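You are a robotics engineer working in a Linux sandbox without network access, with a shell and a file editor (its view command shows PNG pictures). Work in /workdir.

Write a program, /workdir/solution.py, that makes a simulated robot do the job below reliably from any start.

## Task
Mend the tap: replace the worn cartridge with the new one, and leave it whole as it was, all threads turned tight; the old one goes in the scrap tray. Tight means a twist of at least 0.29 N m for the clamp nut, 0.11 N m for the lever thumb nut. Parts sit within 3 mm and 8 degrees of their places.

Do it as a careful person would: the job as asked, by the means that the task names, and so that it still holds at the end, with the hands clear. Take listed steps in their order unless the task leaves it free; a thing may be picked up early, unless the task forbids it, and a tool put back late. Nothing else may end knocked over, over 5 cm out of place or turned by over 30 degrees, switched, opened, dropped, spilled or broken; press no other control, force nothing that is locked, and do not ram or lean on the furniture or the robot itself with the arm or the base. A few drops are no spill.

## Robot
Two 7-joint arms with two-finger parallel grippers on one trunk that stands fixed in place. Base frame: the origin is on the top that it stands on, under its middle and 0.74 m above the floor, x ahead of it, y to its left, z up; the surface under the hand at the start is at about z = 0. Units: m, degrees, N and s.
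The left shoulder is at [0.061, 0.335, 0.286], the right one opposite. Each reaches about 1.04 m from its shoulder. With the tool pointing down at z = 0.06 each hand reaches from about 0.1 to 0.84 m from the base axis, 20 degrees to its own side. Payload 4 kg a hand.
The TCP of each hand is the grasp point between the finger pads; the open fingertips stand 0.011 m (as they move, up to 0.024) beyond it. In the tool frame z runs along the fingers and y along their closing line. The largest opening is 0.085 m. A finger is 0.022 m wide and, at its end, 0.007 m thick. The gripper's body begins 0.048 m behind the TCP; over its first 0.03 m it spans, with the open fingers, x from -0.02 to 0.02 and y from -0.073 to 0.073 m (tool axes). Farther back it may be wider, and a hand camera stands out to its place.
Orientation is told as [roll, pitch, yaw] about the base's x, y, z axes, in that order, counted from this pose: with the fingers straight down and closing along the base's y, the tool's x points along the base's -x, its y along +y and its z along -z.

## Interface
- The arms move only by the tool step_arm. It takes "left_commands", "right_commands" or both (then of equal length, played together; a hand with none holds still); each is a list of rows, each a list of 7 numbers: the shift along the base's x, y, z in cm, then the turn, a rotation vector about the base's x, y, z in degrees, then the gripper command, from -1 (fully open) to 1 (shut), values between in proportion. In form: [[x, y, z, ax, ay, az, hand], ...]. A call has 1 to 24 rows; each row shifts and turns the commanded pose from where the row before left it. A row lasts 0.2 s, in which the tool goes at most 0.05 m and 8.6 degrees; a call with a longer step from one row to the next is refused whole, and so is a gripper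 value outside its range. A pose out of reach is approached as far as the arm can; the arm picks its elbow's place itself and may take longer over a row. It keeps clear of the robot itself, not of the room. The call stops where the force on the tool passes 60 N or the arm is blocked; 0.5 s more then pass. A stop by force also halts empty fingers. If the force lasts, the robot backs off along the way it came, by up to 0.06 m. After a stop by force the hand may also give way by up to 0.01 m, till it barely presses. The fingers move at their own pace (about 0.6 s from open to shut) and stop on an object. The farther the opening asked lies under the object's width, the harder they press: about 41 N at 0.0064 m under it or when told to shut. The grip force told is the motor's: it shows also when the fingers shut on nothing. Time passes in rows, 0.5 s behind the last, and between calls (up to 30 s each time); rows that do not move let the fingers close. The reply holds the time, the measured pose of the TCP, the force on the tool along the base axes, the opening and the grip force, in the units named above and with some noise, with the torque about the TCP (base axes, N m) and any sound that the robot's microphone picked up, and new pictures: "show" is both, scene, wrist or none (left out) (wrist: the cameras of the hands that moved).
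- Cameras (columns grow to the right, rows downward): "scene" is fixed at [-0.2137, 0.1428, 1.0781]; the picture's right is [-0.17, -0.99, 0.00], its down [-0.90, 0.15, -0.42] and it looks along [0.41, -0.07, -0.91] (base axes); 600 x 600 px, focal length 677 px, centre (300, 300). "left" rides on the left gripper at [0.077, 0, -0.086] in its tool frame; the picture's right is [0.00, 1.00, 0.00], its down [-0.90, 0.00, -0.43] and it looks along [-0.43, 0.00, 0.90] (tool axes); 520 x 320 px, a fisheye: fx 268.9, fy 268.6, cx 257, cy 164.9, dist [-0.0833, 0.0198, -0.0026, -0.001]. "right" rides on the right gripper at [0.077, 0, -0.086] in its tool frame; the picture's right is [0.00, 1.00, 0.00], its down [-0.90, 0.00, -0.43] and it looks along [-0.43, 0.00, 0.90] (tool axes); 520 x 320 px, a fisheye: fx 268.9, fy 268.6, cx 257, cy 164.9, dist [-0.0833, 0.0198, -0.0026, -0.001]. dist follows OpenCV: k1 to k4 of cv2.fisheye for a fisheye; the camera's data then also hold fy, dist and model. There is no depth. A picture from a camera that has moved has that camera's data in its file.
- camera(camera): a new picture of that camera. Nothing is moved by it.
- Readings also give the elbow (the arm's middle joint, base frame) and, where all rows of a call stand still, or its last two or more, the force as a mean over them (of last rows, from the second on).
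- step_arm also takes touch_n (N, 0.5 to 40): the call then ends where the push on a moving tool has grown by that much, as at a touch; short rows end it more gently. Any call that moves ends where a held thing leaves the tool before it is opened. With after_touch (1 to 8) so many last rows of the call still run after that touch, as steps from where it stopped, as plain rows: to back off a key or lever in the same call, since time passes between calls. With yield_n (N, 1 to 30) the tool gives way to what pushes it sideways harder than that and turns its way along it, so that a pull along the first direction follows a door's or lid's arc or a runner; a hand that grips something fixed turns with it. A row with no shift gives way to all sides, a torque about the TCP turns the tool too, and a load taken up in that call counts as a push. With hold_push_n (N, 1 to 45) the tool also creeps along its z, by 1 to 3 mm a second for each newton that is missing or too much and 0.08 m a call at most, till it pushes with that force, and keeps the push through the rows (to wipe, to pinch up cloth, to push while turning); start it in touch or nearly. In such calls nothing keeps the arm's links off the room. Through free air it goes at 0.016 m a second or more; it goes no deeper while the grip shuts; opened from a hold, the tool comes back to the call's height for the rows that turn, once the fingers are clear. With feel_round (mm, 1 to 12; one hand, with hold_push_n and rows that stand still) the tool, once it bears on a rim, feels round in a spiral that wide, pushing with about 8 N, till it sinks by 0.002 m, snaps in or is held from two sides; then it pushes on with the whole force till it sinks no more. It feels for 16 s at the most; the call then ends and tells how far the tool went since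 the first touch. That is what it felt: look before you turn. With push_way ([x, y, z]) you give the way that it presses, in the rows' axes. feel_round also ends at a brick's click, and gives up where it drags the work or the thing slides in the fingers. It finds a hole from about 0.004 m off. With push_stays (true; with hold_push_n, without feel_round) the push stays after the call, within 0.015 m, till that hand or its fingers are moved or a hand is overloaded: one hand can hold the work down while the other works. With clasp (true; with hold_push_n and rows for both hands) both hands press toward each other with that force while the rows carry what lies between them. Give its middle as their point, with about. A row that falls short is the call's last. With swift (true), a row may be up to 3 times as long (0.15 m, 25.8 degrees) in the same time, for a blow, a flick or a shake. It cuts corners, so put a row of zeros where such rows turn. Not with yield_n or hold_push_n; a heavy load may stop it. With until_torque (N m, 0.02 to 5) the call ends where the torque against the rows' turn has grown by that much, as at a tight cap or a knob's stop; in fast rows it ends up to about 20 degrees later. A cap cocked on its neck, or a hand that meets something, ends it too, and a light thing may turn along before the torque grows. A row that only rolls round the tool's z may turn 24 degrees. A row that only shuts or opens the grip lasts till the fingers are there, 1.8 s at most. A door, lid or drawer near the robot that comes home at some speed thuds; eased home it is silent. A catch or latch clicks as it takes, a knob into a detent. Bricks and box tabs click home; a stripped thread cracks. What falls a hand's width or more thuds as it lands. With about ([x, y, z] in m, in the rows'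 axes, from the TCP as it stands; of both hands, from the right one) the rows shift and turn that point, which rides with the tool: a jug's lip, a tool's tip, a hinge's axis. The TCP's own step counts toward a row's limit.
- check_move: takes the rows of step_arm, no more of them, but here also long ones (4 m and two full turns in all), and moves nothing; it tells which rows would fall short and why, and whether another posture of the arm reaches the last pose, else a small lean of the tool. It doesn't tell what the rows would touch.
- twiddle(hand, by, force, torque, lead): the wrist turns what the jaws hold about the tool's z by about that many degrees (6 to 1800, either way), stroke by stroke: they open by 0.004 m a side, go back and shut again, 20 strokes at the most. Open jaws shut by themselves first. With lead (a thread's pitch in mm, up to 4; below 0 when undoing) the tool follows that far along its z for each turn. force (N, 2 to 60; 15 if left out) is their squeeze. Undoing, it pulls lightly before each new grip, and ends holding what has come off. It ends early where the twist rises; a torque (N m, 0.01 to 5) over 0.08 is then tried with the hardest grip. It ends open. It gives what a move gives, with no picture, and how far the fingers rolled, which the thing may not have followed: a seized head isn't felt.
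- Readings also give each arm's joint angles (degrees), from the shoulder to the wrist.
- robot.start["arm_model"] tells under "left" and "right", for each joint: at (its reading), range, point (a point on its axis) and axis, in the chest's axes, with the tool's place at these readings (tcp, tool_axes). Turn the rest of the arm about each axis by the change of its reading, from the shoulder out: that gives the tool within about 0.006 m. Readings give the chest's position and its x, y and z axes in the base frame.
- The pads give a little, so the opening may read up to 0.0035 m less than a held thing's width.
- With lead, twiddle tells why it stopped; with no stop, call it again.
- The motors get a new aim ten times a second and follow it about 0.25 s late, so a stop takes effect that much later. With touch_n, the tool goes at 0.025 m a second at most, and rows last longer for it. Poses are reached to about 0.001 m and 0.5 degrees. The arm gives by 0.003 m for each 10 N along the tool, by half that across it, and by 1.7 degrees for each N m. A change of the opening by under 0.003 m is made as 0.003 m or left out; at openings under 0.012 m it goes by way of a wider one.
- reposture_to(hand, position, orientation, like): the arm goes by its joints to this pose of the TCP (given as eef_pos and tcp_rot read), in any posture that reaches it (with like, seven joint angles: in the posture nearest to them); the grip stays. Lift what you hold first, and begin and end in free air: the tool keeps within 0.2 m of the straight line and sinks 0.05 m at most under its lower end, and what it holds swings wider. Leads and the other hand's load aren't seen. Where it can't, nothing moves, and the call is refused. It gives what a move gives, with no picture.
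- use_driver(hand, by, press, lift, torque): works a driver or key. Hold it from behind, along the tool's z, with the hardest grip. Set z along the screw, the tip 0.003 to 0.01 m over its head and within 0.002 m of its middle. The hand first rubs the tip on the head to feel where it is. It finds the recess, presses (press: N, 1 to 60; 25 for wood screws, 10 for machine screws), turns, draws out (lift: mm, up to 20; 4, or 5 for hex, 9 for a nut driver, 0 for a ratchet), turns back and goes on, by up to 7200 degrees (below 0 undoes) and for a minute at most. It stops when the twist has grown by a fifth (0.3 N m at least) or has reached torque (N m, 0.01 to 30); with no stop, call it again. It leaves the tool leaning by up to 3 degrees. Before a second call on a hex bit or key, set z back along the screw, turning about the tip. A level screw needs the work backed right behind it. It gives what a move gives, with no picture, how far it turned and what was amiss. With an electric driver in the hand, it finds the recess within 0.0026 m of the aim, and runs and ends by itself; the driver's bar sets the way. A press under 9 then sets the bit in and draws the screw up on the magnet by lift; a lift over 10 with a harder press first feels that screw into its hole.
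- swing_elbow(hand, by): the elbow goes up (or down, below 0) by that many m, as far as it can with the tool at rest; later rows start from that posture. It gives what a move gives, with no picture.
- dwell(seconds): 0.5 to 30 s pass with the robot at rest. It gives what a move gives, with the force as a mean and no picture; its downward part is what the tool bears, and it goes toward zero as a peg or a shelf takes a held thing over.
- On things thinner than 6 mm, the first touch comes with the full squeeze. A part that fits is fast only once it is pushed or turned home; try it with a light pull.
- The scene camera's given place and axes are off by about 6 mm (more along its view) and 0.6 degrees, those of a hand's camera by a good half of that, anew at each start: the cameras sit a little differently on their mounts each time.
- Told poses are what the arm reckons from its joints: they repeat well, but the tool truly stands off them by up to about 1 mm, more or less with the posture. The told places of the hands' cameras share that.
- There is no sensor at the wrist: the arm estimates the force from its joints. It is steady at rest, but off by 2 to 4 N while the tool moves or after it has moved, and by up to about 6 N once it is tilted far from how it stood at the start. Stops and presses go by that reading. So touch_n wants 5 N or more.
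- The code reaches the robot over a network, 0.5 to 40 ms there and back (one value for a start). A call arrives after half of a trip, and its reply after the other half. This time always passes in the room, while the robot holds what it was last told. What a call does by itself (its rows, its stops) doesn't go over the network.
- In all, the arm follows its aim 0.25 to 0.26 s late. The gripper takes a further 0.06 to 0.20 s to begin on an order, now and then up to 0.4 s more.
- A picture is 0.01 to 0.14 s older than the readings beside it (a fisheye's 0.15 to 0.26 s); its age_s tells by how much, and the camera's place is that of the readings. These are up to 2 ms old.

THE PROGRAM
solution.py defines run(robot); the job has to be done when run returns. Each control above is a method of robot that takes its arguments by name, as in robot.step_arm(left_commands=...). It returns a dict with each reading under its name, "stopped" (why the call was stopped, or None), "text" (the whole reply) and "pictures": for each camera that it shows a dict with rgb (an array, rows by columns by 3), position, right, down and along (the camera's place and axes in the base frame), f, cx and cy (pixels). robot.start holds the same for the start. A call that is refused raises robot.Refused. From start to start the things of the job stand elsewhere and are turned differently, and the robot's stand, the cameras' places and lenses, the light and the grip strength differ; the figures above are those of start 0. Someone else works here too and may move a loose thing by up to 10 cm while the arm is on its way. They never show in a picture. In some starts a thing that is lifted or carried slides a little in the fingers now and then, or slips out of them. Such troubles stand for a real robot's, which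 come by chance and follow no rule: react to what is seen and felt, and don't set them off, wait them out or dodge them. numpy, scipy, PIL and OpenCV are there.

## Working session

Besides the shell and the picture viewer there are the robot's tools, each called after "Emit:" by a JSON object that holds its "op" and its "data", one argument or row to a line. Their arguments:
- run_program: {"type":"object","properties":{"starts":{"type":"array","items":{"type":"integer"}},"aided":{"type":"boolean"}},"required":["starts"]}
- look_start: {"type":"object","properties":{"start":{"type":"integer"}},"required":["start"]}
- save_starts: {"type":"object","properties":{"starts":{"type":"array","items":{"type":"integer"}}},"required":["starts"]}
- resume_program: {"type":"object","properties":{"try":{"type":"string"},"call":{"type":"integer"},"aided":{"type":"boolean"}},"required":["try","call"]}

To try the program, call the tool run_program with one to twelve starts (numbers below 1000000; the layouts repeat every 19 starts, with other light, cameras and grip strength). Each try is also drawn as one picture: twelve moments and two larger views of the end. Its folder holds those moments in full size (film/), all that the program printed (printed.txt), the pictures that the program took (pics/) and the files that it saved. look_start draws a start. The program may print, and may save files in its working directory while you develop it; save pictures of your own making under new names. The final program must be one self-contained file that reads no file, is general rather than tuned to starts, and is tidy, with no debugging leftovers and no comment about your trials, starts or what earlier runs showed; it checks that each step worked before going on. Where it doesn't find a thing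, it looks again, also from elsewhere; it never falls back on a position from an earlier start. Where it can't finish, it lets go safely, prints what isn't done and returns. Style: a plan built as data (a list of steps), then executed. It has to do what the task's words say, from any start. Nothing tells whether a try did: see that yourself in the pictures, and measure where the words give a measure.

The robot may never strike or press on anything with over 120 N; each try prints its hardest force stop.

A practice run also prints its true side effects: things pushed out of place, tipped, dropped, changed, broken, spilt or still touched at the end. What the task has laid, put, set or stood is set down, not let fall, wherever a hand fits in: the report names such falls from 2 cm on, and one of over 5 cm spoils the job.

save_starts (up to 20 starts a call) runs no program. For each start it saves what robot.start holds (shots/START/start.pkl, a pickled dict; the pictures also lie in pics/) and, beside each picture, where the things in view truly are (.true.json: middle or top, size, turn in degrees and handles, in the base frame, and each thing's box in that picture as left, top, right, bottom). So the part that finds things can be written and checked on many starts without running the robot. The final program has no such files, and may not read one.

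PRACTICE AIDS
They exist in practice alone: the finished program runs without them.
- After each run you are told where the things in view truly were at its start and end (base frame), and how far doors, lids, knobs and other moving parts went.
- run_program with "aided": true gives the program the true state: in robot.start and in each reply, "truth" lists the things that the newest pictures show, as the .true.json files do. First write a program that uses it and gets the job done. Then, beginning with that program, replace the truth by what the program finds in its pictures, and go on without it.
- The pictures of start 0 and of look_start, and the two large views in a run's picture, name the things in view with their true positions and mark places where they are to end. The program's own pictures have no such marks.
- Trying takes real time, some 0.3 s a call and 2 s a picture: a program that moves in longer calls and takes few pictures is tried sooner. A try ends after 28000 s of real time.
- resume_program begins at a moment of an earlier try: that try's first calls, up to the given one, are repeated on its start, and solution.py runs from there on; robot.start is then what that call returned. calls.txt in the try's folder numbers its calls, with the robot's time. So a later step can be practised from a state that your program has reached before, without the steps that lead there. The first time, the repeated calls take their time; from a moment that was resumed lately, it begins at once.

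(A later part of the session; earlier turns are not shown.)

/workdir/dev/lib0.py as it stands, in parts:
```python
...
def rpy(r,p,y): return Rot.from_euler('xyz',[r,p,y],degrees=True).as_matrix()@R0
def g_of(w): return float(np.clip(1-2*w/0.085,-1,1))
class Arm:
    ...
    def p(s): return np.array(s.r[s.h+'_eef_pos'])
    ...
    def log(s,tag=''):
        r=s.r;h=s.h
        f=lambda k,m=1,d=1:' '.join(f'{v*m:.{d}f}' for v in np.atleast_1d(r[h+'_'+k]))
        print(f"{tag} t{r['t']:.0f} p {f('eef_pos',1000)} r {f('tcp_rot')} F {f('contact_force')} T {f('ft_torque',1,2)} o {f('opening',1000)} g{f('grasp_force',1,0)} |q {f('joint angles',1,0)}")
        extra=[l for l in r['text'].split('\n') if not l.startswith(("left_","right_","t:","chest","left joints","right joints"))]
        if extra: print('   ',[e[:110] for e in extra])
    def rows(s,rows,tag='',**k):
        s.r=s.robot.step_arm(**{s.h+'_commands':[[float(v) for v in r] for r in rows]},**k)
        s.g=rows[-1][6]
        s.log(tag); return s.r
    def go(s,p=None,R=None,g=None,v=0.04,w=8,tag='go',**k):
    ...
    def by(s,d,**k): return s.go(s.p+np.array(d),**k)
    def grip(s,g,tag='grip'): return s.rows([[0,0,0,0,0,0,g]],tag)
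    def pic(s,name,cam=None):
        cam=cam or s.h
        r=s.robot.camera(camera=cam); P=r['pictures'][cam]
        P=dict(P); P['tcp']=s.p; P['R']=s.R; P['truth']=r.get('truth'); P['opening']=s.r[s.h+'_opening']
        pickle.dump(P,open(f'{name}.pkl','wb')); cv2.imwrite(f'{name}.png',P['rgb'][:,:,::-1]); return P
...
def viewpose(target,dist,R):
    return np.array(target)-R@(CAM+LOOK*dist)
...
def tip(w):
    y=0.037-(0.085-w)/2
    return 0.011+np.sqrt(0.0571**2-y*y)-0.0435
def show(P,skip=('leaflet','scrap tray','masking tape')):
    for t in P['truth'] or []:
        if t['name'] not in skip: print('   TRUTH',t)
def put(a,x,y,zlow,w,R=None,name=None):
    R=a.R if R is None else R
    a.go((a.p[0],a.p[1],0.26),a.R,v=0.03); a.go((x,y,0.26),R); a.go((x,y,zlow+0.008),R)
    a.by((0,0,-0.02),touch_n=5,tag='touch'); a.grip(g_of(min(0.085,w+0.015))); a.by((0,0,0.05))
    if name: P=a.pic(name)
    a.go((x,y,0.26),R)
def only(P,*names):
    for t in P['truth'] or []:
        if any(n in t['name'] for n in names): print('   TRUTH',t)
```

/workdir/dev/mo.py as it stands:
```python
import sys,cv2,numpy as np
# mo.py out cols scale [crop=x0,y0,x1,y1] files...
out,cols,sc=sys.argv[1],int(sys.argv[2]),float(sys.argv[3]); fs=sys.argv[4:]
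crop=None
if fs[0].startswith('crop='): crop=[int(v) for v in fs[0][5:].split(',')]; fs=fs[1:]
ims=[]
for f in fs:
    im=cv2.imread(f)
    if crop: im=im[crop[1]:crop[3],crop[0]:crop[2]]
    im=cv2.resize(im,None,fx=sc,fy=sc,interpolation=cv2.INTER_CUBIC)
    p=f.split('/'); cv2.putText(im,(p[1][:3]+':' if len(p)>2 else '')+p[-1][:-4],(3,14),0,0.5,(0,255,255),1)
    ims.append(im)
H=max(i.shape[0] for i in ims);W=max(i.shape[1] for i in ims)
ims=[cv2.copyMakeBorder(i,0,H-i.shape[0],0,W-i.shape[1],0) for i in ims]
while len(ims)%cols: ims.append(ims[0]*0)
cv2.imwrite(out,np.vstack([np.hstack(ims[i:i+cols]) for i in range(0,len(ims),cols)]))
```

```bash
cd /workdir; r=$(ls -d runs/* | tail -1); grep -v "^go\|^down\|^back" $r/printed.txt | cut -d'|' -f1| cut -c1-150 | head -70; tail -1 $r/calls.txt
```

```text
grip t278 p 325.2 229.5 160.4 r 0.1 0.1 -90.4 F 0.2 0.2 0.1 T -0.38 -0.13 0.00 o 33.9 g50 
pull t279 p 325.2 229.5 163.5 r 0.1 0.1 -90.4 F 0.1 0.4 0.6 T -0.19 -0.17 0.00 o 33.9 g50 
pull t280 p 325.0 229.6 166.3 r 0.1 0.1 -90.4 F 0.4 -0.3 -0.4 T -0.17 -0.10 -0.03 o 33.9 g50 
pull t282 p 324.9 229.6 169.3 r 0.1 0.1 -90.4 F 0.0 0.4 -0.4 T -0.23 -0.20 -0.03 o 33.9 g50 
pull t283 p 325.1 229.6 173.4 r 0.1 0.1 -90.4 F 0.1 1.1 -0.3 T -0.40 0.06 -0.07 o 33.9 g50 
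pull t284 p 325.3 229.5 176.4 r 0.1 0.1 -90.4 F 0.2 -1.3 -0.9 T -0.07 -0.02 0.12 o 33.9 g50 
   TRUTH {'name': 'heat stop ring', 'centre': [0.325, 0.231, 0.209], 'size': [0.034, 0.034, 0.01], 'yaw': -89.0, 'tilt': 0, 'foot_top_z': [0.204, 0.21
touch t291 p 325.9 480.5 52.5 r 3.7 -0.2 -90.0 F -0.3 -1.6 6.8 T -0.21 -0.26 0.12 o 33.9 g50 
    ['stops so far: 1, the hardest at 68 N', 'stopped in row 1 (left hand): the force on the tool passed its limit at 68 N (the readings are from afte
grip t293 p 325.9 480.5 52.4 r 3.5 -0.2 -89.9 F 0.5 0.3 -0.4 T -0.38 -0.06 0.26 o 48.7 g0 
    ['stops so far: 1, the hardest at 68 N']
    ['stops so far: 1, the hardest at 68 N']
    ['stops so far: 1, the hardest at 68 N']
    ['stops so far: 1, the hardest at 68 N']
    ['stops so far: 1, the hardest at 68 N']
    ['stops so far: 1, the hardest at 68 N']
grip t304 p 324.9 230.2 144.0 r 0.1 0.2 -179.9 F -1.5 4.0 1.1 T -0.40 -0.29 0.36 o 49.6 g50 
    ['stops so far: 1, the hardest at 68 N']
t2 t305 p 324.9 230.1 144.0 r 0.0 0.2 -178.3 F -0.6 3.4 0.3 T -0.10 -0.24 0.24 o 49.6 g50 
    ['stops so far: 1, the hardest at 68 N']
t2 t306 p 324.9 230.1 144.0 r 0.0 0.2 -176.0 F -0.2 4.7 0.7 T -0.10 -0.28 0.07 o 49.6 g50 
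    ['stops so far: 1, the hardest at 68 N']
t2 t306 p 324.9 230.1 144.0 r 0.0 0.2 -174.2 F 0.4 3.8 0.1 T -0.27 -0.24 0.01 o 49.6 g49 
    ['stops so far: 1, the hardest at 68 N']
t2 t307 p 324.9 230.1 144.0 r -0.1 0.3 -172.0 F -0.3 3.7 -0.3 T -0.24 -0.35 0.11 o 49.6 g50 
    ['stops so far: 1, the hardest at 68 N']
t2 t308 p 324.9 230.1 144.0 r 0.0 0.3 -170.2 F -0.3 4.8 0.6 T -0.53 -0.10 0.13 o 49.6 g49 
    ['stops so far: 1, the hardest at 68 N']
turn t311 p 325.2 230.0 144.4 r 0.4 0.0 0.1 F 1.4 4.4 0.9 T -0.52 -0.19 0.15 o 49.6 g50 
    ['stops so far: 1, the hardest at 68 N']
lift t312 p 325.2 230.0 144.4 r 0.4 0.1 0.0 F 2.1 2.6 -3.4 T 0.40 -0.23 -0.16 o 49.6 g49 
    ['stops so far: 1, the hardest at 68 N']
   TRUTH {'name': 'clamp nut', 'centre': [0.325, 0.23, 0.128], 'size': [0.05, 0.05, 0.016], 'yaw': 90.0, 'tilt': 0, 'foot_top_z': [0.12, 0.136]}
134 311.5 s camera
```

```bash
cd /workdir; sed -i 's/"left joints","right joints"))/"left joints","right joints","stops so far"))/' dev/lib0.py
cat dev/lib0.py > solution.py; cat >> solution.py <<'E'
def run(robot):
    a=Arm(robot,'left')
    X,Y=0.325,0.23
    D=rpy(0,0,-90)
    a.rows([[0,0,-0.2,0,0,0,1]],'down')
    for k in range(14):
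        a.grip(g_of(0.06))
        a.rows([[0,0,0,0,0,-18,a.g]]*10,'back')
        a.grip(1)
        a.rows([[0,0,0.007,0,0,18,1]]*10,'turn')
        z0=a.p[2]
        a.rows([[0,0,0.3,0,0,0,1]],'lift')
        only(a.pic(f'cn_{k:02d}'),'clamp')
        if a.p[2]-z0>0.0015: break
        a.rows([[0,0,-0.3,0,0,0,1]],'down')
    a.go((X,Y,0.22)); a.pic('cn_up')
    put(a,X-0.09,Y+0.25,0.026,0.05,D,'cn_table')
    a.go((X,Y,0.26),D,g=g_of(0.06))
    a.go((X,Y,0.19),D); show(a.pic('wc0'))
    a.go((X,Y,0.19),rpy(0,0,-30)); a.pic('wc1')
    a.go((X,Y,0.19),rpy(0,0,-180)); a.pic('wc2')
    a.go((X,Y,0.19),D)
E
```

```text
(no output)
```

Emit:
{"op": "resume_program", "data": {
  "try": "runs/007_start10",
  "call": 134,
  "aided": true
}}

```text
start 10: the program ran to its end; ended at 403 s after 60 calls; force stops 1, the hardest at 68 N; side effects: none; picture: runs/008_start10/film.png
truly, at the start (base frame, m): new cartridge middle [0.194, 0.137, 0.044], turned -50.0 degrees; tap lever middle [0.295, 0.23, 0.163], turned -90.0 degrees; tap dome middle [0.325, 0.23, 0.131], turned -90.0 degrees; lever cap middle [0.325, 0.23, 0.181], turned -90.0 degrees; scrap tray top [0.196, -0.109, 0.004], turned -120.0 degrees; leaflet middle [0.605, 0.162, 0.133], turned -92.0 degrees; scrap tray middle [0.196, -0.109, 0.018], turned -120.0 degrees
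truly, at the end (base frame, m): new cartridge middle [0.194, 0.137, 0.044], turned -50.0 degrees; heat stop ring middle [0.327, 0.48, 0.005], turned -89.0 degrees; tap lever middle [0.332, 0.093, 0.009], turned 80.0 degrees; clamp nut middle [0.227, 0.475, 0.008], turned 5.0 degrees; tap dome middle [0.383, 0.48, 0.019], turned -89.0 degrees; lever thumb nut middle [0.326, 0.38, 0.006], turned 85.0 degrees; lever cap middle [0.376, 0.381, 0.009], turned -90.0 degrees; worn cartridge middle [0.325, 0.23, 0.139], turned -90.0 degrees; scrap tray top [0.196, -0.109, 0.004], turned -120.0 degrees; leaflet middle [0.605, 0.162, 0.133], turned -92.0 degrees; scrap tray middle [0.196, -0.109, 0.018], turned -120.0 degrees
235.1 479.9 34.5 r 0.0 0.0 -89.9 F -0.5 0.6 -1.4 T -0.37 -0.20 0.02 o 49.3 g49 |q -69 35 -39 145 74 22 -127
touch t385 p 227.6 475.4 26.9 r -1.6 -0.7 -90.5 F -0.6 0.3 0.2 T -0.36 -0.16 0.15 o 49.3 g49 |q -76 42 -50 145 78 32 -133
    ['stopped in row 1 (left hand): the force on the tool changed by as much as was asked; the commanded pose now li']
grip t386 p 227.2 475.3 26.5 r -1.7 -0.7 -90.5 F -0.6 1.0 1.0 T -0.38 -0.19 0.23 o 65.5 g0 |q -76 42 -50 145 78 32 -133
go t387 p 227.2 474.5 76.8 r -1.7 -0.7 -90.5 F -0.7 0.5 1.2 T -0.25 -0.34 -0.12 o 65.5 g0 |q -87 35 -65 142 57 39 -114
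go t389 p 235.3 479.8 259.6 r 0.0 -0.3 -90.1 F -0.1 -0.3 -0.6 T -0.22 0.07 0.09 o 65.5 g0 |q -126 29 -113 121 27 73 -89
go t391 p 324.5 231.7 260.6 r 0.0 0.0 -90.0 F -0.8 0.7 -0.8 T -0.52 -0.19 -0.12 o 60.3 g0 |q -108 -2 -122 115 -2 64 -104
go t393 p 325.3 229.4 190.3 r 0.0 0.0 -90.1 F 0.1 1.4 -0.6 T -0.45 0.07 0.02 o 60.3 g0 |q -117 -10 -127 123 -11 51 -93
   TRUTH {'name': 'new cartridge', 'centre': [0.194, 0.137, 0.044], 'size': [0.042, 0.035, 0.088], 'yaw': -50.0, 'tilt': 0, 'foot_top_z': [0.0, 0.089]}
   TRUTH {'name': 'heat stop ring', 'centre': [0.327, 0.48, 0.005], 'size': [0.034, 0.034, 0.01], 'yaw': -89.0, 'tilt': 0, 'foot_top_z': [0.0, 0.01]}
   TRUTH {'name': 'tap lever', 'centre': [0.332, 0.093, 0.009], 'size': [0.04, 0.1, 0.018], 'yaw': 80.0, 'tilt': 0, 'foot_top_z': [0.0, 0.018]}
   TRUTH {'name': 'clamp nut', 'centre': [0.227, 0.475, 0.008], 'size': [0.05, 0.05, 0.016], 'yaw': 5.0, 'tilt': 0, 'foot_top_z': [0.0, 0.016]}
   TRUTH {'name': 'tap dome', 'centre': [0.383, 0.48, 0.019], 'size': [0.055, 0.055, 0.038], 'yaw': -89.0, 'tilt': 0, 'foot_top_z': [0.0, 0.039]}
   TRUTH {'name': 'lever thumb nut', 'centre': [0.326, 0.38, 0.006], 'size': [0.02, 0.02, 0.011], 'yaw': 85.0, 'tilt': 0, 'foot_top_z': [0.0, 0.011]}
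   TRUTH {'name': 'lever cap', 'centre': [0.376, 0.381, 0.009], 'size': [0.037, 0.037, 0.017], 'yaw': -90.0, 'tilt': 0, 'foot_top_z': [0.0, 0.017]}
   TRUTH {'name': 'worn cartridge', 'centre': [0.325, 0.23, 0.139], 'size': [0.042, 0.035, 0.088], 'yaw': -90.0, 'tilt': 0, 'foot_top_z': [0.095, 0.184]}
go t395 p 325.7 230.0 190.0 r 0.1 0.1 -29.6 F 1.2 0.3 1.3 T -0.35 -0.02 -0.07 o 60.3 g0 |q -106 -14 -112 123 -17 53 -147
go t400 p 325.2 229.8 189.5 r -0.1 -0.1 179.5 F -0.1 0.8 -0.8 T -0.35 -0.13 0.20 o 60.3 g0 |q -129 -8 -141 124 -7 50 -7
go t402 p 325.6 229.9 189.8 r 0.2 -0.1 -89.7 F -0.9 1.2 -0.2 T -0.51 -0.33 -0.03 o 60.3 g0 |q -117 -10 -127 124 -11 51 -94
```

```bash
cd /workdir; r=$(ls -d runs/* | tail -1); grep  "^turn\|^lift\|clamp\|touch\|heard" $r/printed.txt | cut -d'|' -f1| sed "s/'size.*'yaw/yaw/" | cut -c1-150 | head -70; tail -1 $r/calls.txt; python3 dev/mo.py dev/a.png 3 2.5 crop=160,100,360,290 $r/cn_00.png $r/cn_up.png $r/cn_table.png $r/wc?.png
```

```text
turn t321 p 324.9 230.1 145.1 r 0.3 0.0 0.0 F -1.7 2.2 -0.9 T 0.59 0.09 -0.05 o 49.6 g49 
lift t322 p 324.9 230.0 145.2 r 0.4 -0.1 0.1 F 1.6 7.3 -8.5 T -0.57 0.02 0.01 o 49.6 g50 
   TRUTH {'name': 'clamp nut', 'centre': [0.325, 0.23, 0.128], yaw': -90.0, 'tilt': 0, 'foot_top_z': [0.12, 0.136]}
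turn t332 p 325.5 230.3 146.1 r 0.1 0.0 0.1 F 0.6 3.4 0.3 T 0.41 -0.24 0.12 o 49.6 g49 
lift t332 p 325.5 230.3 146.1 r 0.2 0.1 0.2 F 3.6 4.8 -7.0 T -0.34 -0.03 0.06 o 49.6 g50 
   TRUTH {'name': 'clamp nut', 'centre': [0.325, 0.23, 0.129], yaw': 91.0, 'tilt': 0, 'foot_top_z': [0.121, 0.137]}
turn t343 p 325.0 230.0 147.0 r 0.1 0.0 0.1 F -1.8 3.9 -0.3 T -0.10 0.06 0.31 o 49.6 g50 
lift t344 p 325.0 230.0 147.1 r 0.3 -0.1 0.3 F 1.4 6.4 -7.5 T -0.38 0.02 0.31 o 49.6 g50 
   TRUTH {'name': 'clamp nut', 'centre': [0.325, 0.23, 0.13], yaw': -88.0, 'tilt': 0, 'foot_top_z': [0.122, 0.138]}
turn t354 p 325.0 230.0 148.2 r 0.1 0.0 0.2 F 0.9 4.3 -0.6 T -0.07 -0.11 0.03 o 49.6 g49 
lift t354 p 325.1 230.0 148.3 r 0.1 0.1 0.4 F 0.1 4.1 -8.7 T -0.26 -0.20 0.10 o 49.6 g50 
   TRUTH {'name': 'clamp nut', 'centre': [0.325, 0.23, 0.131], yaw': 93.0, 'tilt': 0, 'foot_top_z': [0.123, 0.139]}
turn t364 p 325.3 230.0 149.1 r 0.0 0.1 0.1 F -0.6 5.2 0.2 T -0.36 -0.27 0.04 o 49.6 g49 
lift t365 p 325.3 230.0 149.1 r 0.0 0.2 0.2 F 0.9 4.3 -7.0 T -0.17 -0.37 0.18 o 49.6 g49 
   TRUTH {'name': 'clamp nut', 'centre': [0.325, 0.23, 0.131], yaw': -86.0, 'tilt': 0, 'foot_top_z': [0.123, 0.14]}
turn t375 p 324.9 229.8 149.9 r 0.0 0.3 0.0 F -0.5 1.9 -0.1 T -0.43 -0.16 0.09 o 49.3 g50 
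lift t375 p 324.9 229.5 152.7 r 0.0 0.2 -0.2 F -1.3 0.6 0.0 T -0.24 -0.26 -0.02 o 49.3 g49 
   TRUTH {'name': 'clamp nut', 'centre': [0.325, 0.229, 0.135], yaw': 94.0, 'tilt': 0, 'foot_top_z': [0.127, 0.143]}
touch t385 p 227.6 475.4 26.9 r -1.6 -0.7 -90.5 F -0.6 0.3 0.2 T -0.36 -0.16 0.15 o 49.3 g49 
   TRUTH {'name': 'clamp nut', 'centre': [0.227, 0.475, 0.008], yaw': 5.0, 'tilt': 0, 'foot_top_z': [0.0, 0.016]}
194 402.5 s step_arm
```

View /workdir/dev/a.png

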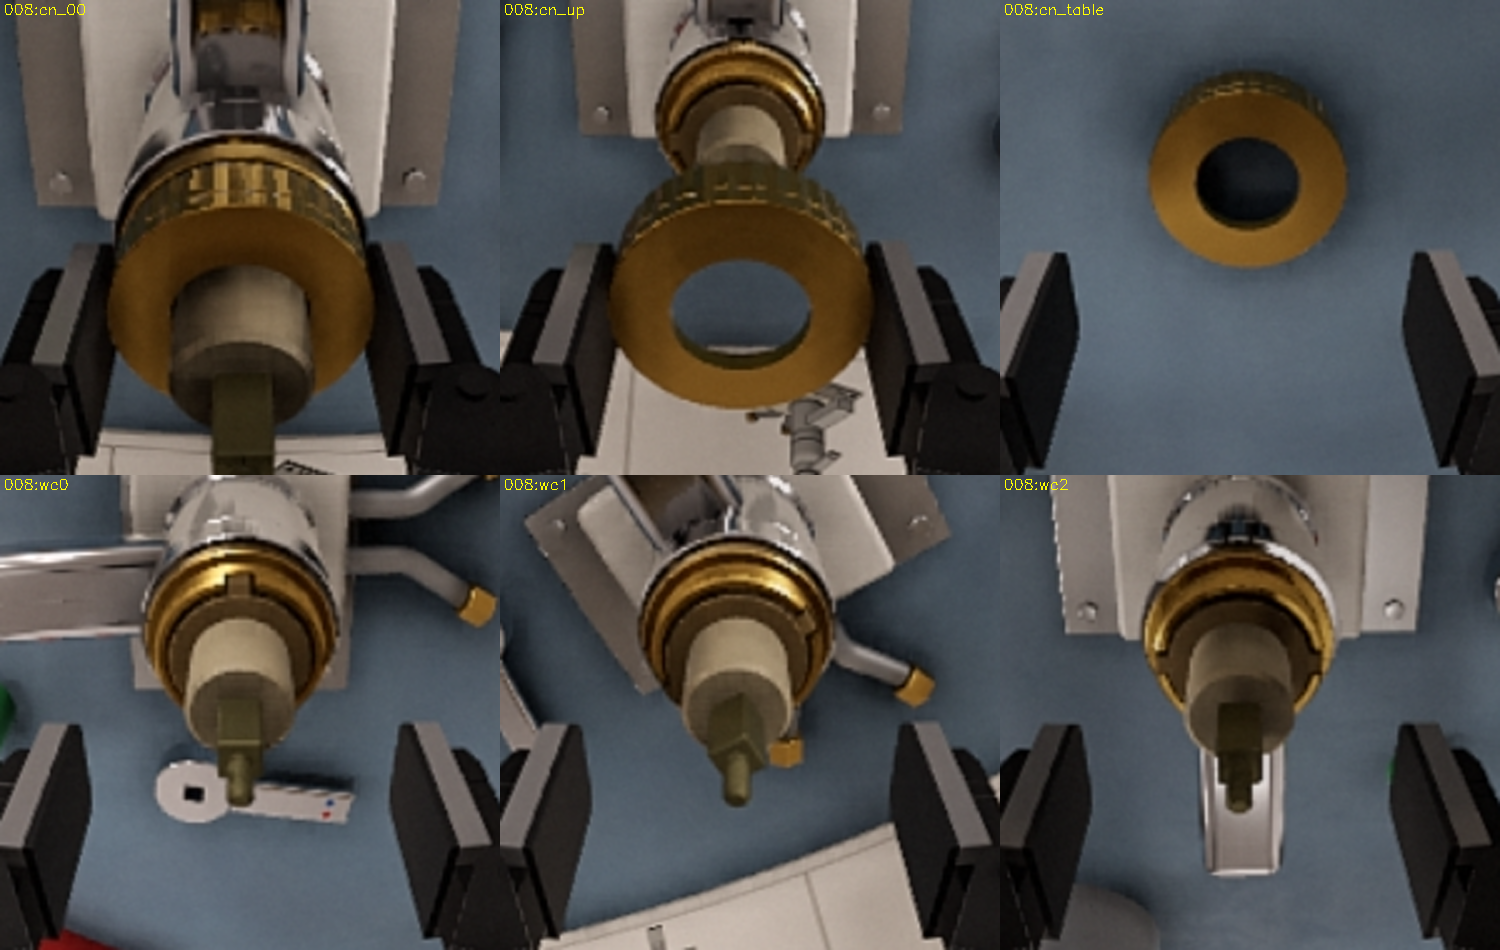

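```bash
cd /workdir; cat dev/lib0.py > solution.py; cat >> solution.py <<'E'
def run(robot):
    a=Arm(robot,'left'); b=Arm(robot,'right')
    X,Y=0.325,0.23
    D=rpy(0,0,-90)
    a.go((X,Y,0.137+tip(0.024)),D,g=g_of(0.04))
    a.grip(1); a.pic('wc3')
    for i in range(5): a.by((0,0,0.003),v=0.001,tag='pull')
    a.go((X,Y,0.25),D); only(a.pic('wc4'),'worn')
    # show it to the right hand's camera
    a.go((0.33,0.10,0.25),D)
    R=rpy(0,-60,90)
    b.go(viewpose((0.33,0.10,0.21),0.22,R),R)
    for k,yaw in enumerate((-90,-135,-180,-225,-270)):
        a.go((0.33,0.10,0.25),rpy(0,0,yaw)); b.pic(f'side{k}')
    b.go((0.3,-0.3,0.35),rpy(0,0,90))
    a.go((0.33,0.10,0.25),D)
    a.go((0.196,-0.109,0.25),D); a.go((0.196,-0.109,0.08),D); a.by((0,0,-0.02),touch_n=5,tag='touch'); a.grip(g_of(0.045)); a.go((0.196,-0.109,0.25),D); only(a.pic('tray'),'worn')
    a.go((X,Y,0.25),D)
    for k,yaw in enumerate((-90,-180,-270)):
        R=rpy(0,0,yaw)
        a.go((X,Y,0.25),R)
        a.go(viewpose((X,Y,0.125),0.12,R),R); a.pic(f'bore{k}')
    R=rpy(0,0,-90)@Rot.from_euler('y',25,degrees=True).as_matrix()
    a.go((X,Y,0.25),D)
    a.go(viewpose((X,Y,0.125),0.13,R),R); a.pic(f'bore3')
    a.go((X,Y,0.25),D)
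    a.go((0.194,0.137,0.25),D)
    a.go((0.194,0.137,0.11),rpy(0,0,-140)); a.pic('nc0')
    a.go((0.194,0.137,0.25),D)
E
```

```text
(no output)
```

Emit:
{"op": "resume_program", "data": {
  "try": "runs/008_start10",
  "call": 194,
  "aided": true
}}

```text
start 10: the program ran to its end; ended at 454 s after 48 calls; force stops 0; side effects: wr cartridge old was dropped, not set down; picture: runs/009_start10/film.png
truly, at the start (base frame, m): new cartridge middle [0.194, 0.137, 0.044], turned -50.0 degrees; tap lever middle [0.295, 0.23, 0.163], turned -90.0 degrees; tap dome middle [0.325, 0.23, 0.131], turned -90.0 degrees; lever cap middle [0.325, 0.23, 0.181], turned -90.0 degrees; scrap tray top [0.196, -0.109, 0.004], turned -120.0 degrees; leaflet middle [0.605, 0.162, 0.133], turned -92.0 degrees; scrap tray middle [0.196, -0.109, 0.018], turned -120.0 degrees
truly, at the end (base frame, m): new cartridge middle [0.194, 0.137, 0.044], turned -50.0 degrees; heat stop ring middle [0.327, 0.48, 0.005], turned -89.0 degrees; tap lever middle [0.332, 0.093, 0.009], turned 74.0 degrees; clamp nut middle [0.227, 0.475, 0.008], turned 5.0 degrees; tap dome middle [0.383, 0.48, 0.019], turned -89.0 degrees; lever thumb nut middle [0.326, 0.38, 0.006], turned 85.0 degrees; lever cap middle [0.376, 0.381, 0.009], turned -90.0 degrees; worn cartridge middle [0.441, 0.04, 0.018], turned -163.0 degrees; scrap tray top [0.196, -0.109, 0.004], turned -120.0 degrees; leaflet middle [0.605, 0.162, 0.133], turned -92.0 degrees; scrap tray middle [0.196, -0.109, 0.018], turned -120.0 degrees
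12 -176 109 0 59 175
    ['left hand out of reach, approached as far as the arm can: row 1 (row 1: joint 3, 7 at its end (1 is at the sho']
go t440 p 308.8 72.9 224.5 r 1.1 0.3 -37.8 F 0.0 1.2 0.8 T -0.41 -0.17 0.04 o 45.5 g0 |q -134 -12 -176 109 0 59 175
    ['left hand out of reach, approached as far as the arm can: row 1 (row 1: joint 3, 7 at its end (1 is at the sho']
go t441 p 308.8 72.9 224.5 r 1.1 0.3 -37.8 F 0.0 1.3 0.8 T -0.41 -0.18 0.04 o 45.5 g0 |q -134 -12 -176 109 0 59 175
    ['left hand out of reach, approached as far as the arm can: row 1 (row 1: joint 3, 7 at its end (1 is at the sho']
go t442 p 308.8 72.9 224.5 r 1.1 0.3 -37.8 F 0.1 1.2 0.8 T -0.41 -0.15 0.05 o 45.5 g0 |q -134 -12 -176 109 0 59 175
    ['left hand out of reach, approached as far as the arm can: row 1 (row 1: joint 3, 7 at its end (1 is at the sho']
go t446 p 324.5 229.3 250.0 r 0.3 0.1 90.1 F 1.2 0.3 1.1 T -0.24 -0.06 0.12 o 45.5 g0 |q -117 -3 -132 116 -2 62 76
go t447 p 325.3 255.6 147.5 r -0.1 -0.5 90.0 F -0.2 0.2 -0.2 T -0.25 -0.17 0.21 o 45.5 g0 |q -131 -14 -135 129 -14 42 95
go t450 p 323.8 241.7 204.6 r 0.2 -0.2 -8.8 F 0.5 1.7 0.1 T -0.56 -0.28 -0.18 o 45.5 g0 |q -160 -4 -174 124 -0 52 176
    ['left hand out of reach, approached as far as the arm can: row 13 (row 13: joint 3, 7 at its end (1 is at the s']
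go t451 p 323.7 240.2 204.7 r 0.7 -0.1 -9.3 F 0.2 1.0 -0.9 T -0.35 0.08 0.08 o 45.5 g0 |q -160 -4 -174 124 0 52 175
    ['left hand out of reach, approached as far as the arm can: row 1 (row 1: joint 3, 7 at its end (1 is at the sho']
go t452 p 323.7 240.4 204.6 r 0.7 -0.1 -9.6 F -0.1 1.6 -0.2 T -0.42 0.00 0.00 o 45.5 g0 |q -160 -4 -174 124 0 52 175
    ['left hand out of reach, approached as far as the arm can: row 1 (row 1: joint 3, 7 at its end (1 is at the sho']
go t453 p 322.7 239.5 204.5 r 0.7 -0.1 -9.8 F -1.0 1.4 -0.3 T -0.33 -0.39 0.18 o 45.5 g0 |q -160 -4 -174 124 0 52 175
    ['left hand out of reach, approached as far as the arm can: row 1 (row 1: joint 3, 7 at its end (1 is at the sho']
go t453 p 321.6 238.5 204.6 r 0.7 -0.1 -10.3 F 0.4 0.7 0.7 T -0.20 -0.21 -0.01 o 45.5 g0 |q -160 -4 -174 124 0 52 176
    ['left hand out of reach, approached as far as the arm can: row 1 (row 1: joint 3, 7 at its end (1 is at the sho']
go t454 p 320.8 237.5 204.4 r 0.7 -0.1 -10.8 F 0.5 0.3 1.0 T -0.18 -0.01 -0.02 o 45.5 g0 |q -159 -4 -174 124 0 52 176
    ['left hand out of reach, approached as far as the arm can: row 1 (row 1: joint 3, 7 at its end (1 is at the sho']
```

```bash
cd /workdir; r=$(ls -d runs/* | tail -1); grep  "^grip\|^pull\|worn\|touch\|heard\|reach" $r/printed.txt | cut -d'|' -f1| sed "s/'size.*'yaw/yaw/" | cut -c1-150 | head -70; tail -1 $r/calls.txt; python3 dev/mo.py dev/a.png 4 2.2 crop=160,70,360,260 $r/wc4.png $r/side?.png $r/tray.png $r/nc0.png $r/bore?.png
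```

```text
grip t405 p 324.8 230.7 161.1 r -0.3 0.3 -90.3 F -0.6 -0.1 1.0 T -0.45 -0.13 0.07 o 24.1 g50 
pull t406 p 324.8 229.7 164.2 r -0.3 0.4 -90.3 F -1.0 0.1 -0.4 T -0.23 -0.20 0.02 o 24.1 g50 
pull t407 p 324.5 230.0 167.1 r -0.3 0.4 -90.3 F -1.6 0.4 -1.4 T -0.24 -0.47 0.23 o 24.1 g50 
pull t409 p 325.0 229.9 171.1 r -0.3 0.3 -90.3 F -0.2 1.1 -2.2 T -0.27 -0.17 -0.05 o 24.1 g50 
pull t410 p 325.1 229.9 174.1 r -0.3 0.3 -90.3 F -1.0 -0.1 -1.4 T -0.06 -0.23 0.09 o 24.1 g50 
pull t411 p 325.2 229.9 176.9 r -0.3 0.3 -90.3 F 0.1 0.8 -1.0 T -0.46 0.06 -0.02 o 24.1 g50 
   TRUTH {'name': 'worn cartridge', 'centre': [0.325, 0.23, 0.229], yaw': -90.0, 'tilt': 1, 'foot_top_z': [0.185, 0.274]}
    ['left hand out of reach, approached as far as the arm can: row 4 (row 4: the arm would meet the other arm; shor']
    ['right hand out of reach, approached as far as the arm can: row 8 (row 8: joint 6, 7 at its end (1 is at the sh']
    ['left hand out of reach, approached as far as the arm can: row 16 (row 16: joint 3, 7 at its end (1 is at the s']
    ['left hand out of reach, approached as far as the arm can: row 1 (row 1: joint 3, 7 at its end (1 is at the sho']
    ['left hand out of reach, approached as far as the arm can: row 1 (row 1: joint 3, 7 at its end (1 is at the sho']
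touch t437 p 315.1 82.0 223.0 r 0.7 0.0 -35.3 F 0.2 -0.2 1.2 T -0.14 -0.20 0.15 o 24.1 g50 
grip t438 p 315.2 82.1 223.0 r 0.7 0.0 -35.3 F 0.2 -0.2 1.7 T -0.14 -0.19 0.15 o 45.5 g0 
    ['heard: thud']
    ['left hand out of reach, approached as far as the arm can: row 1 (row 1: joint 3, 7 at its end (1 is at the sho']
   TRUTH {'name': 'worn cartridge', 'centre': [0.441, 0.04, 0.018], yaw': -163.0, 'tilt': 90, 'foot_top_z': [-0.004, 0.039]}
    ['left hand out of reach, approached as far as the arm can: row 1 (row 1: joint 3, 7 at its end (1 is at the sho']
    ['left hand out of reach, approached as far as the arm can: row 1 (row 1: joint 3, 7 at its end (1 is at the sho']
    ['left hand out of reach, approached as far as the arm can: row 1 (row 1: joint 3, 7 at its end (1 is at the sho']
    ['left hand out of reach, approached as far as the arm can: row 1 (row 1: joint 3, 7 at its end (1 is at the sho']
    ['left hand out of reach, approached as far as the arm can: row 1 (row 1: joint 3, 7 at its end (1 is at the sho']
    ['left hand out of reach, approached as far as the arm can: row 13 (row 13: joint 3, 7 at its end (1 is at the s']
    ['left hand out of reach, approached as far as the arm can: row 1 (row 1: joint 3, 7 at its end (1 is at the sho']
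    ['left hand out of reach, approached as far as the arm can: row 1 (row 1: joint 3, 7 at its end (1 is at the sho']
    ['left hand out of reach, approached as far as the arm can: row 1 (row 1: joint 3, 7 at its end (1 is at the sho']
    ['left hand out of reach, approached as far as the arm can: row 1 (row 1: joint 3, 7 at its end (1 is at the sho']
    ['left hand out of reach, approached as far as the arm can: row 1 (row 1: joint 3, 7 at its end (1 is at the sho']
242 454.2 s step_arm
```

View /workdir/dev/a.png

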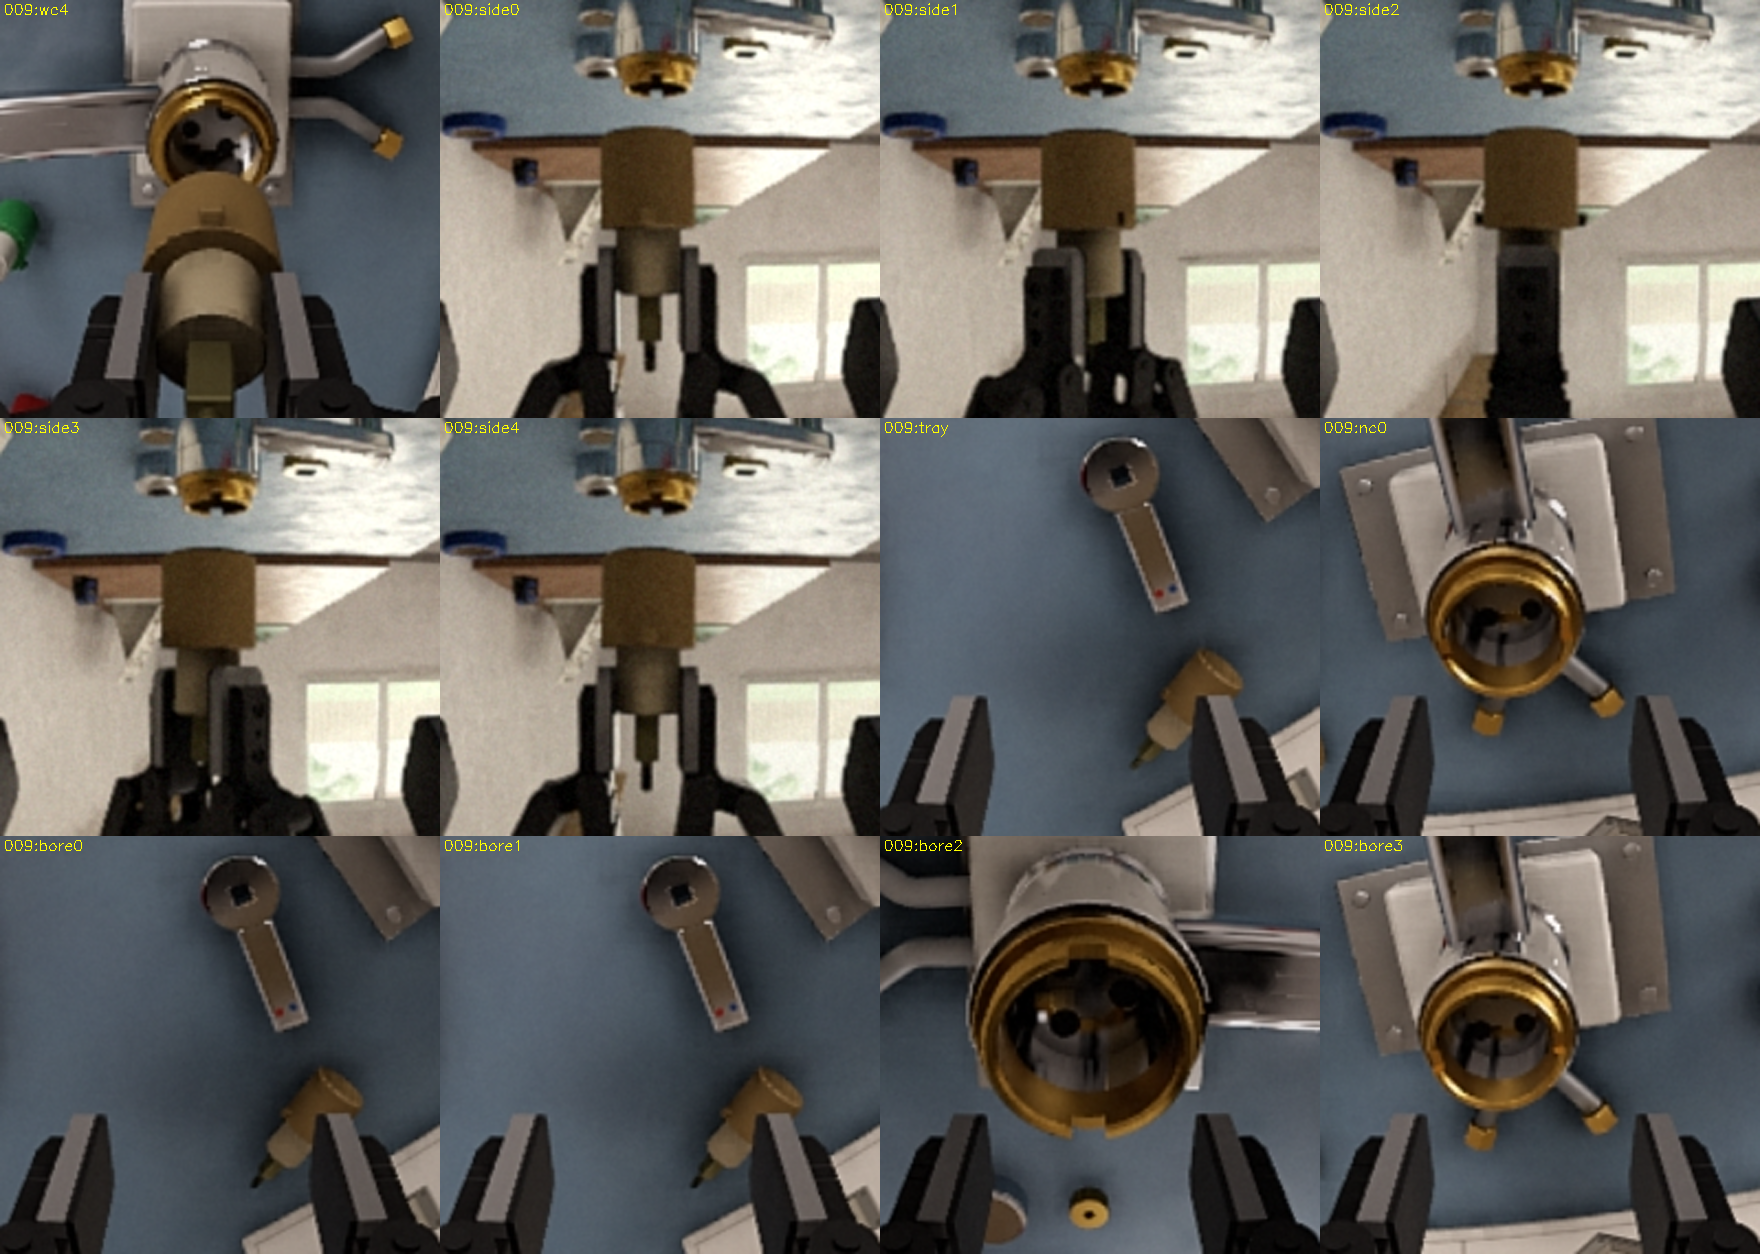

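```bash
cd /workdir; cat dev/lib0.py > solution.py; cat >> solution.py <<'E'
def run(robot):
    a=Arm(robot,'left'); b=Arm(robot,'right')
    b.go((0.25,-0.5,0.35),rpy(0,0,60))
    a.go((0.325,0.23,0.25),rpy(0,0,-90)); a.go((0.325,0.23,0.25),rpy(0,0,-150))
    a.log=lambda *k:None
    rng=np.random.default_rng(0)
    cp=a.p.copy(); cR=a.R.copy(); out=[]
    for i in range(90):
        s=[0.0003,0.001,0.003,0.01,0.0003,0.0][i%6]; w=[0,0.3,0,3,0.3,0][i%6]
        d=rng.normal(size=3)*s-0.3*(cp-[0.325,0.23,0.27])*(s>0.005); rv=rng.normal(size=3)*w*[0.3,0.3,1]; rv=np.clip(rv,-4,4)
        a.rows([list(d*100)+list(rv)+[-1]])
        cp+=d; cR=Rot.from_rotvec(rv,degrees=True).as_matrix()@cR
        e=(a.p-cp)*1000; er=Rot.from_matrix(a.R@cR.T).as_rotvec(degrees=True)
        if i<36: print(np.round(d*1000,1),np.round(rv,1),'->',np.round(e,1),np.round(er,1),a.r['left_contact_force'],a.r['left_ft_torque'])
        out.append(np.r_[d*1000,rv,e,er,a.r['left_contact_force'],a.r['left_ft_torque']])
    np.save('o.npy',np.array(out))
    print(robot.check_move(left_commands=[[0,-50,-15,0,0,0,-1],[-15,0,0,0,0,0,-1]]))
E
```

```text
(no output)
```

Emit:
{"op": "run_program", "data": {
  "starts": [10]
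}}

```text
start 10: the program ran to its end; ended at 76 s after 94 calls; force stops 0; side effects: none; picture: runs/010_start10/film.png
truly, at the start (base frame, m): new cartridge middle [0.194, 0.137, 0.044], turned -50.0 degrees; tap lever middle [0.295, 0.23, 0.163], turned -90.0 degrees; tap dome middle [0.325, 0.23, 0.131], turned -90.0 degrees; lever cap middle [0.325, 0.23, 0.181], turned -90.0 degrees; scrap tray top [0.196, -0.109, 0.004], turned -120.0 degrees; leaflet middle [0.605, 0.162, 0.133], turned -92.0 degrees; scrap tray middle [0.196, -0.109, 0.018], turned -120.0 degrees
truly, at the end (base frame, m): new cartridge middle [0.194, 0.137, 0.044], turned -50.0 degrees; tap lever middle [0.295, 0.23, 0.163], turned -90.0 degrees; tap dome middle [0.325, 0.23, 0.131], turned -90.0 degrees; lever cap middle [0.325, 0.23, 0.181], turned -90.0 degrees; scrap tray top [0.196, -0.109, 0.004], turned -120.0 degrees; leaflet middle [0.605, 0.162, 0.133], turned -92.0 degrees; scrap tray middle [0.196, -0.109, 0.018], turned -120.0 degrees
07]
[0.  2.  0.2] [-0.1 -0.  -0.3] -> [-0.4 -0.3  0.3] [0.2 0.2 0.1] [1.3, -0.4, 0.1] [-0.28, 0.07, 0.07]
[-3.8  1.9  1.7] [ 0. -0.  0.] -> [ 0.4 -0.  -0.8] [0.2 0.2 0.2] [1.1, 0.1, -0.4] [-0.21, 0.1, -0.08]
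[ 0.6 10.3 -3. ] [-0.7  0.2  3.1] -> [-0.4 -0.5 -0.6] [-0.1 -0.   0.2] [0.3, -1.1, 0.5] [-0.02, 0.02, 0.02]
[ 0.  -0.2 -0.4] [-0.1  0.   0.3] -> [-0.4 -0.3  0. ] [-0.  -0.1  0.4] [0.0, -1.6, 0.3] [0.14, 0.0, 0.15]
[ 0. -0.  0.] [-0. -0.  0.] -> [-0.4 -0.2  0. ] [-0.  -0.1  0.4] [0.1, -1.3, 0.3] [0.11, 0.01, 0.14]
[-0.7  0.1 -0.2] [ 0. -0.  0.] -> [ 0.3 -0.3  0.2] [-0.  -0.1  0.4] [0.1, -1.5, 0.2] [0.14, 0.01, 0.15]
[ 0.7 -0.8  1.4] [0.1 0.1 0.3] -> [-0.7  0.3  0.1] [-0.1 -0.1  0. ] [-1.0, -1.4, 0.0] [0.2, -0.19, -0.01]
[2.4 2.5 0.2] [-0. -0. -0.] -> [ 0.1 -0.2 -0.2] [ 0.  -0.1  0. ] [-1.2, -1.2, 0.5] [0.05, -0.37, 0.17]
[-11.6  -6.5  -3.8] [-0.9 -0.9  0.8] -> [ 0.4  0.2 -0.5] [-0.1  0.2  0.2] [0.2, -0.2, 0.8] [0.04, 0.01, 0.14]
[ 0.1  0.4 -0. ] [0.1 0.1 0.3] -> [ 0.5 -0.1 -0.4] [-0.2  0.1  0.1] [0.8, 0.5, 1.1] [-0.04, 0.2, 0.13]
[0. 0. 0.] [0. 0. 0.] -> [ 0.5 -0.1 -0.4] [-0.2  0.1  0.3] [1.1, 0.5, 0.9] [0.01, 0.26, 0.17]
[ 0.1 -0.1 -0.6] [-0. -0.  0.] -> [ 0.4 -0.   0.2] [-0.2  0.1  0.3] [1.2, 0.5, 0.8] [0.01, 0.27, 0.18]
[-0.3  0.1 -0.8] [-0.  -0.  -0.4] -> [-0.2 -0.1 -0.6] [-0.2  0.1  0.3] [-0.2, 1.0, 0.7] [-0.33, -0.03, 0.07]
[ 0.9 -0.3 -3.6] [-0.  0. -0.] -> [ 0.2  0.1 -0.2] [-0.2  0.1  0.3] [-0.2, 0.3, 2.0] [-0.08, -0.22, -0.04]
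[ 0.5 -9.5 22.7] [-0.   0.1 -4. ] -> [-0.2 -0.3  0.5] [-0.1 -0.   0.1] [0.5, -0.1, 0.0] [-0.09, -0.19, -0.09]
[0.5 0.3 0.3] [0.  0.1 0.1] -> [-0.2 -0.4 -0.3] [-0.1  0.1  0.1] [-0.8, -0.3, -0.4] [0.02, -0.28, 0.03]
[ 0. -0. -0.] [ 0. -0. -0.] -> [-0.3 -0.3 -0.2] [-0.   0.   0.1] [-0.8, -0.3, -0.4] [0.01, -0.29, 0.04]
[-0.1 -0.3  0.2] [-0. -0.  0.] -> [-0.2  0.  -0.4] [-0.   0.   0.1] [-0.8, -0.3, -0.3] [0.01, -0.29, 0.03]
[-0.5  1.4  0.4] [-0.  -0.2 -0.4] -> [-0.4 -0.1  0.5] [-0.1  0.2  0.5] [0.6, 0.6, 1.1] [-0.32, 0.0, -0.05]
[ 3.3 -0.2 -0.8] [ 0. -0. -0.] -> [-0.3  0.2 -0.7] [-0.1  0.3  0.5] [-0.4, 0.5, 0.7] [-0.22, -0.3, 0.08]
[-0.   1.2 -8.9] [-0.6 -1.4  2.2] -> [-0.3 -0.1  0.4] [0.1 0.1 0.1] [0.8, 0.5, 1.0] [-0.24, 0.03, 0.22]
[ 0.2 -0.1  0. ] [-0.1 -0.   0.4] -> [-0.4  0.1 -0.1] [0.2 0.2 0.2] [0.0, -0.6, 1.5] [0.1, 0.0, -0.06]
[0. 0. 0.] [ 0. -0.  0.] -> [-0.2  0.   0.3] [0.2 0.2 0.2] [-0.4, -0.2, 1.2] [0.11, -0.09, -0.05]
{'stopped': None, 'text': 'every row is in reach', 'every row is in reach': '', 'pictures': {}}
```

```bash
cd /workdir; r=$(ls -d runs/* | tail -1); head -12 $r/printed.txt | cut -c1-200;  python3 -c "
import numpy as np
np.set_printoptions(precision=2,suppress=True,linewidth=200)
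o=np.load('$r/o.npy'); print(o[:,6:].mean(0)); print(o[:,6:].std(0))
for k in range(6): print(k,np.diff(o[:,6:],axis=0,prepend=o[:1,6:])[k::6].std(0))"
```

```text
go t5 p 281.8 -359.1 359.6 r -0.7 0.2 45.1 F -0.9 -0.9 -1.2 T 0.07 -0.13 0.02 o 85.3 g0 |q 95 -40 46 109 29 101 174
    ['the right upper arm leant on something, up to 103 N', 'hardest press of base, trunk or arm so far: 59 N', 'stopped in row 12 (right hand): the arm was blocked (upper arm on something outside); t
go t8 p 324.9 229.5 249.7 r -0.2 0.1 -90.0 F 0.1 0.5 0.6 T -0.16 -0.12 0.25 o 85.3 g0 |q 20 1 -0 117 0 62 -111
    ['hardest press of base, trunk or arm so far: 59 N']
go t10 p 324.7 230.4 250.2 r 0.2 0.0 -150.2 F 0.4 0.9 -1.3 T -0.21 -0.30 -0.05 o 85.3 g0 |q 19 0 -1 117 -0 62 -50
    ['hardest press of base, trunk or arm so far: 59 N']
[ 0.  -0.   0.2] [ 0. -0.  0.] -> [-0.   0.1 -0.1] [-0.  -0.1  0.2] [0.5, 0.8, -1.3] [-0.2, -0.29, -0.06]
[ 1.3  0.9 -0.7] [-0.1 -0.1  0. ] -> [-0.3 -0.  -0.1] [0.1 0.1 0.2] [0.1, 0.1, -0.4] [-0.27, 0.05, 0.03]
[-7.  -0.7 -3.7] [-0. -0. -0.] -> [ 0.2  0.3 -0.1] [ 0.1 -0.1  0.2] [0.0, 0.2, 0.8] [-0.01, -0.06, -0.14]
[ 5.9 10.2  5.9] [ 1.2 -0.6  1.1] -> [-0.2 -0.1  0.7] [-0.2  0.   0.1] [-0.2, -0.5, 0.1] [0.0, -0.27, -0.07]
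[ 0.3  0.  -0.2] [-0.1 -0.   0.1] -> [ 0.5 -0.3 -0.5] [-0.1  0.2  0.1] [0.2, -0.7, -0.2] [-0.01, -0.13, -0.14]
[-0. -0.  0.] [0. 0. 0.] -> [ 0.2 -0.4  0.1] [-0.   0.1  0.1] [-0.1, 0.6, -0.1] [-0.35, -0.2, -0.14]
[ 0.07 -0.05 -0.16  0.06  0.09  0.21 -0.15  0.1   0.17 -0.13 -0.13  0.03]
[0.38 0.32 0.35 0.13 0.12 0.13 0.66 0.74 0.71 0.14 0.16 0.11]
0 [0.41 0.32 0.37 0.   0.   0.   0.11 0.39 0.45 0.07 0.09 0.06]
1 [0.41 0.42 0.52 0.07 0.17 0.2  0.85 0.53 0.63 0.18 0.19 0.13]
2 [0.42 0.55 0.45 0.04 0.08 0.06 0.64 0.89 0.85 0.16 0.18 0.13]
3 [0.44 0.44 0.46 0.18 0.17 0.18 0.9  1.15 1.17 0.12 0.22 0.09]
4 [0.51 0.38 0.49 0.11 0.1  0.14 0.53 0.64 0.52 0.14 0.13 0.11]
5 [0.11 0.12 0.22 0.02 0.04 0.06 0.2  0.48 0.48 0.09 0.03 0.03]
```

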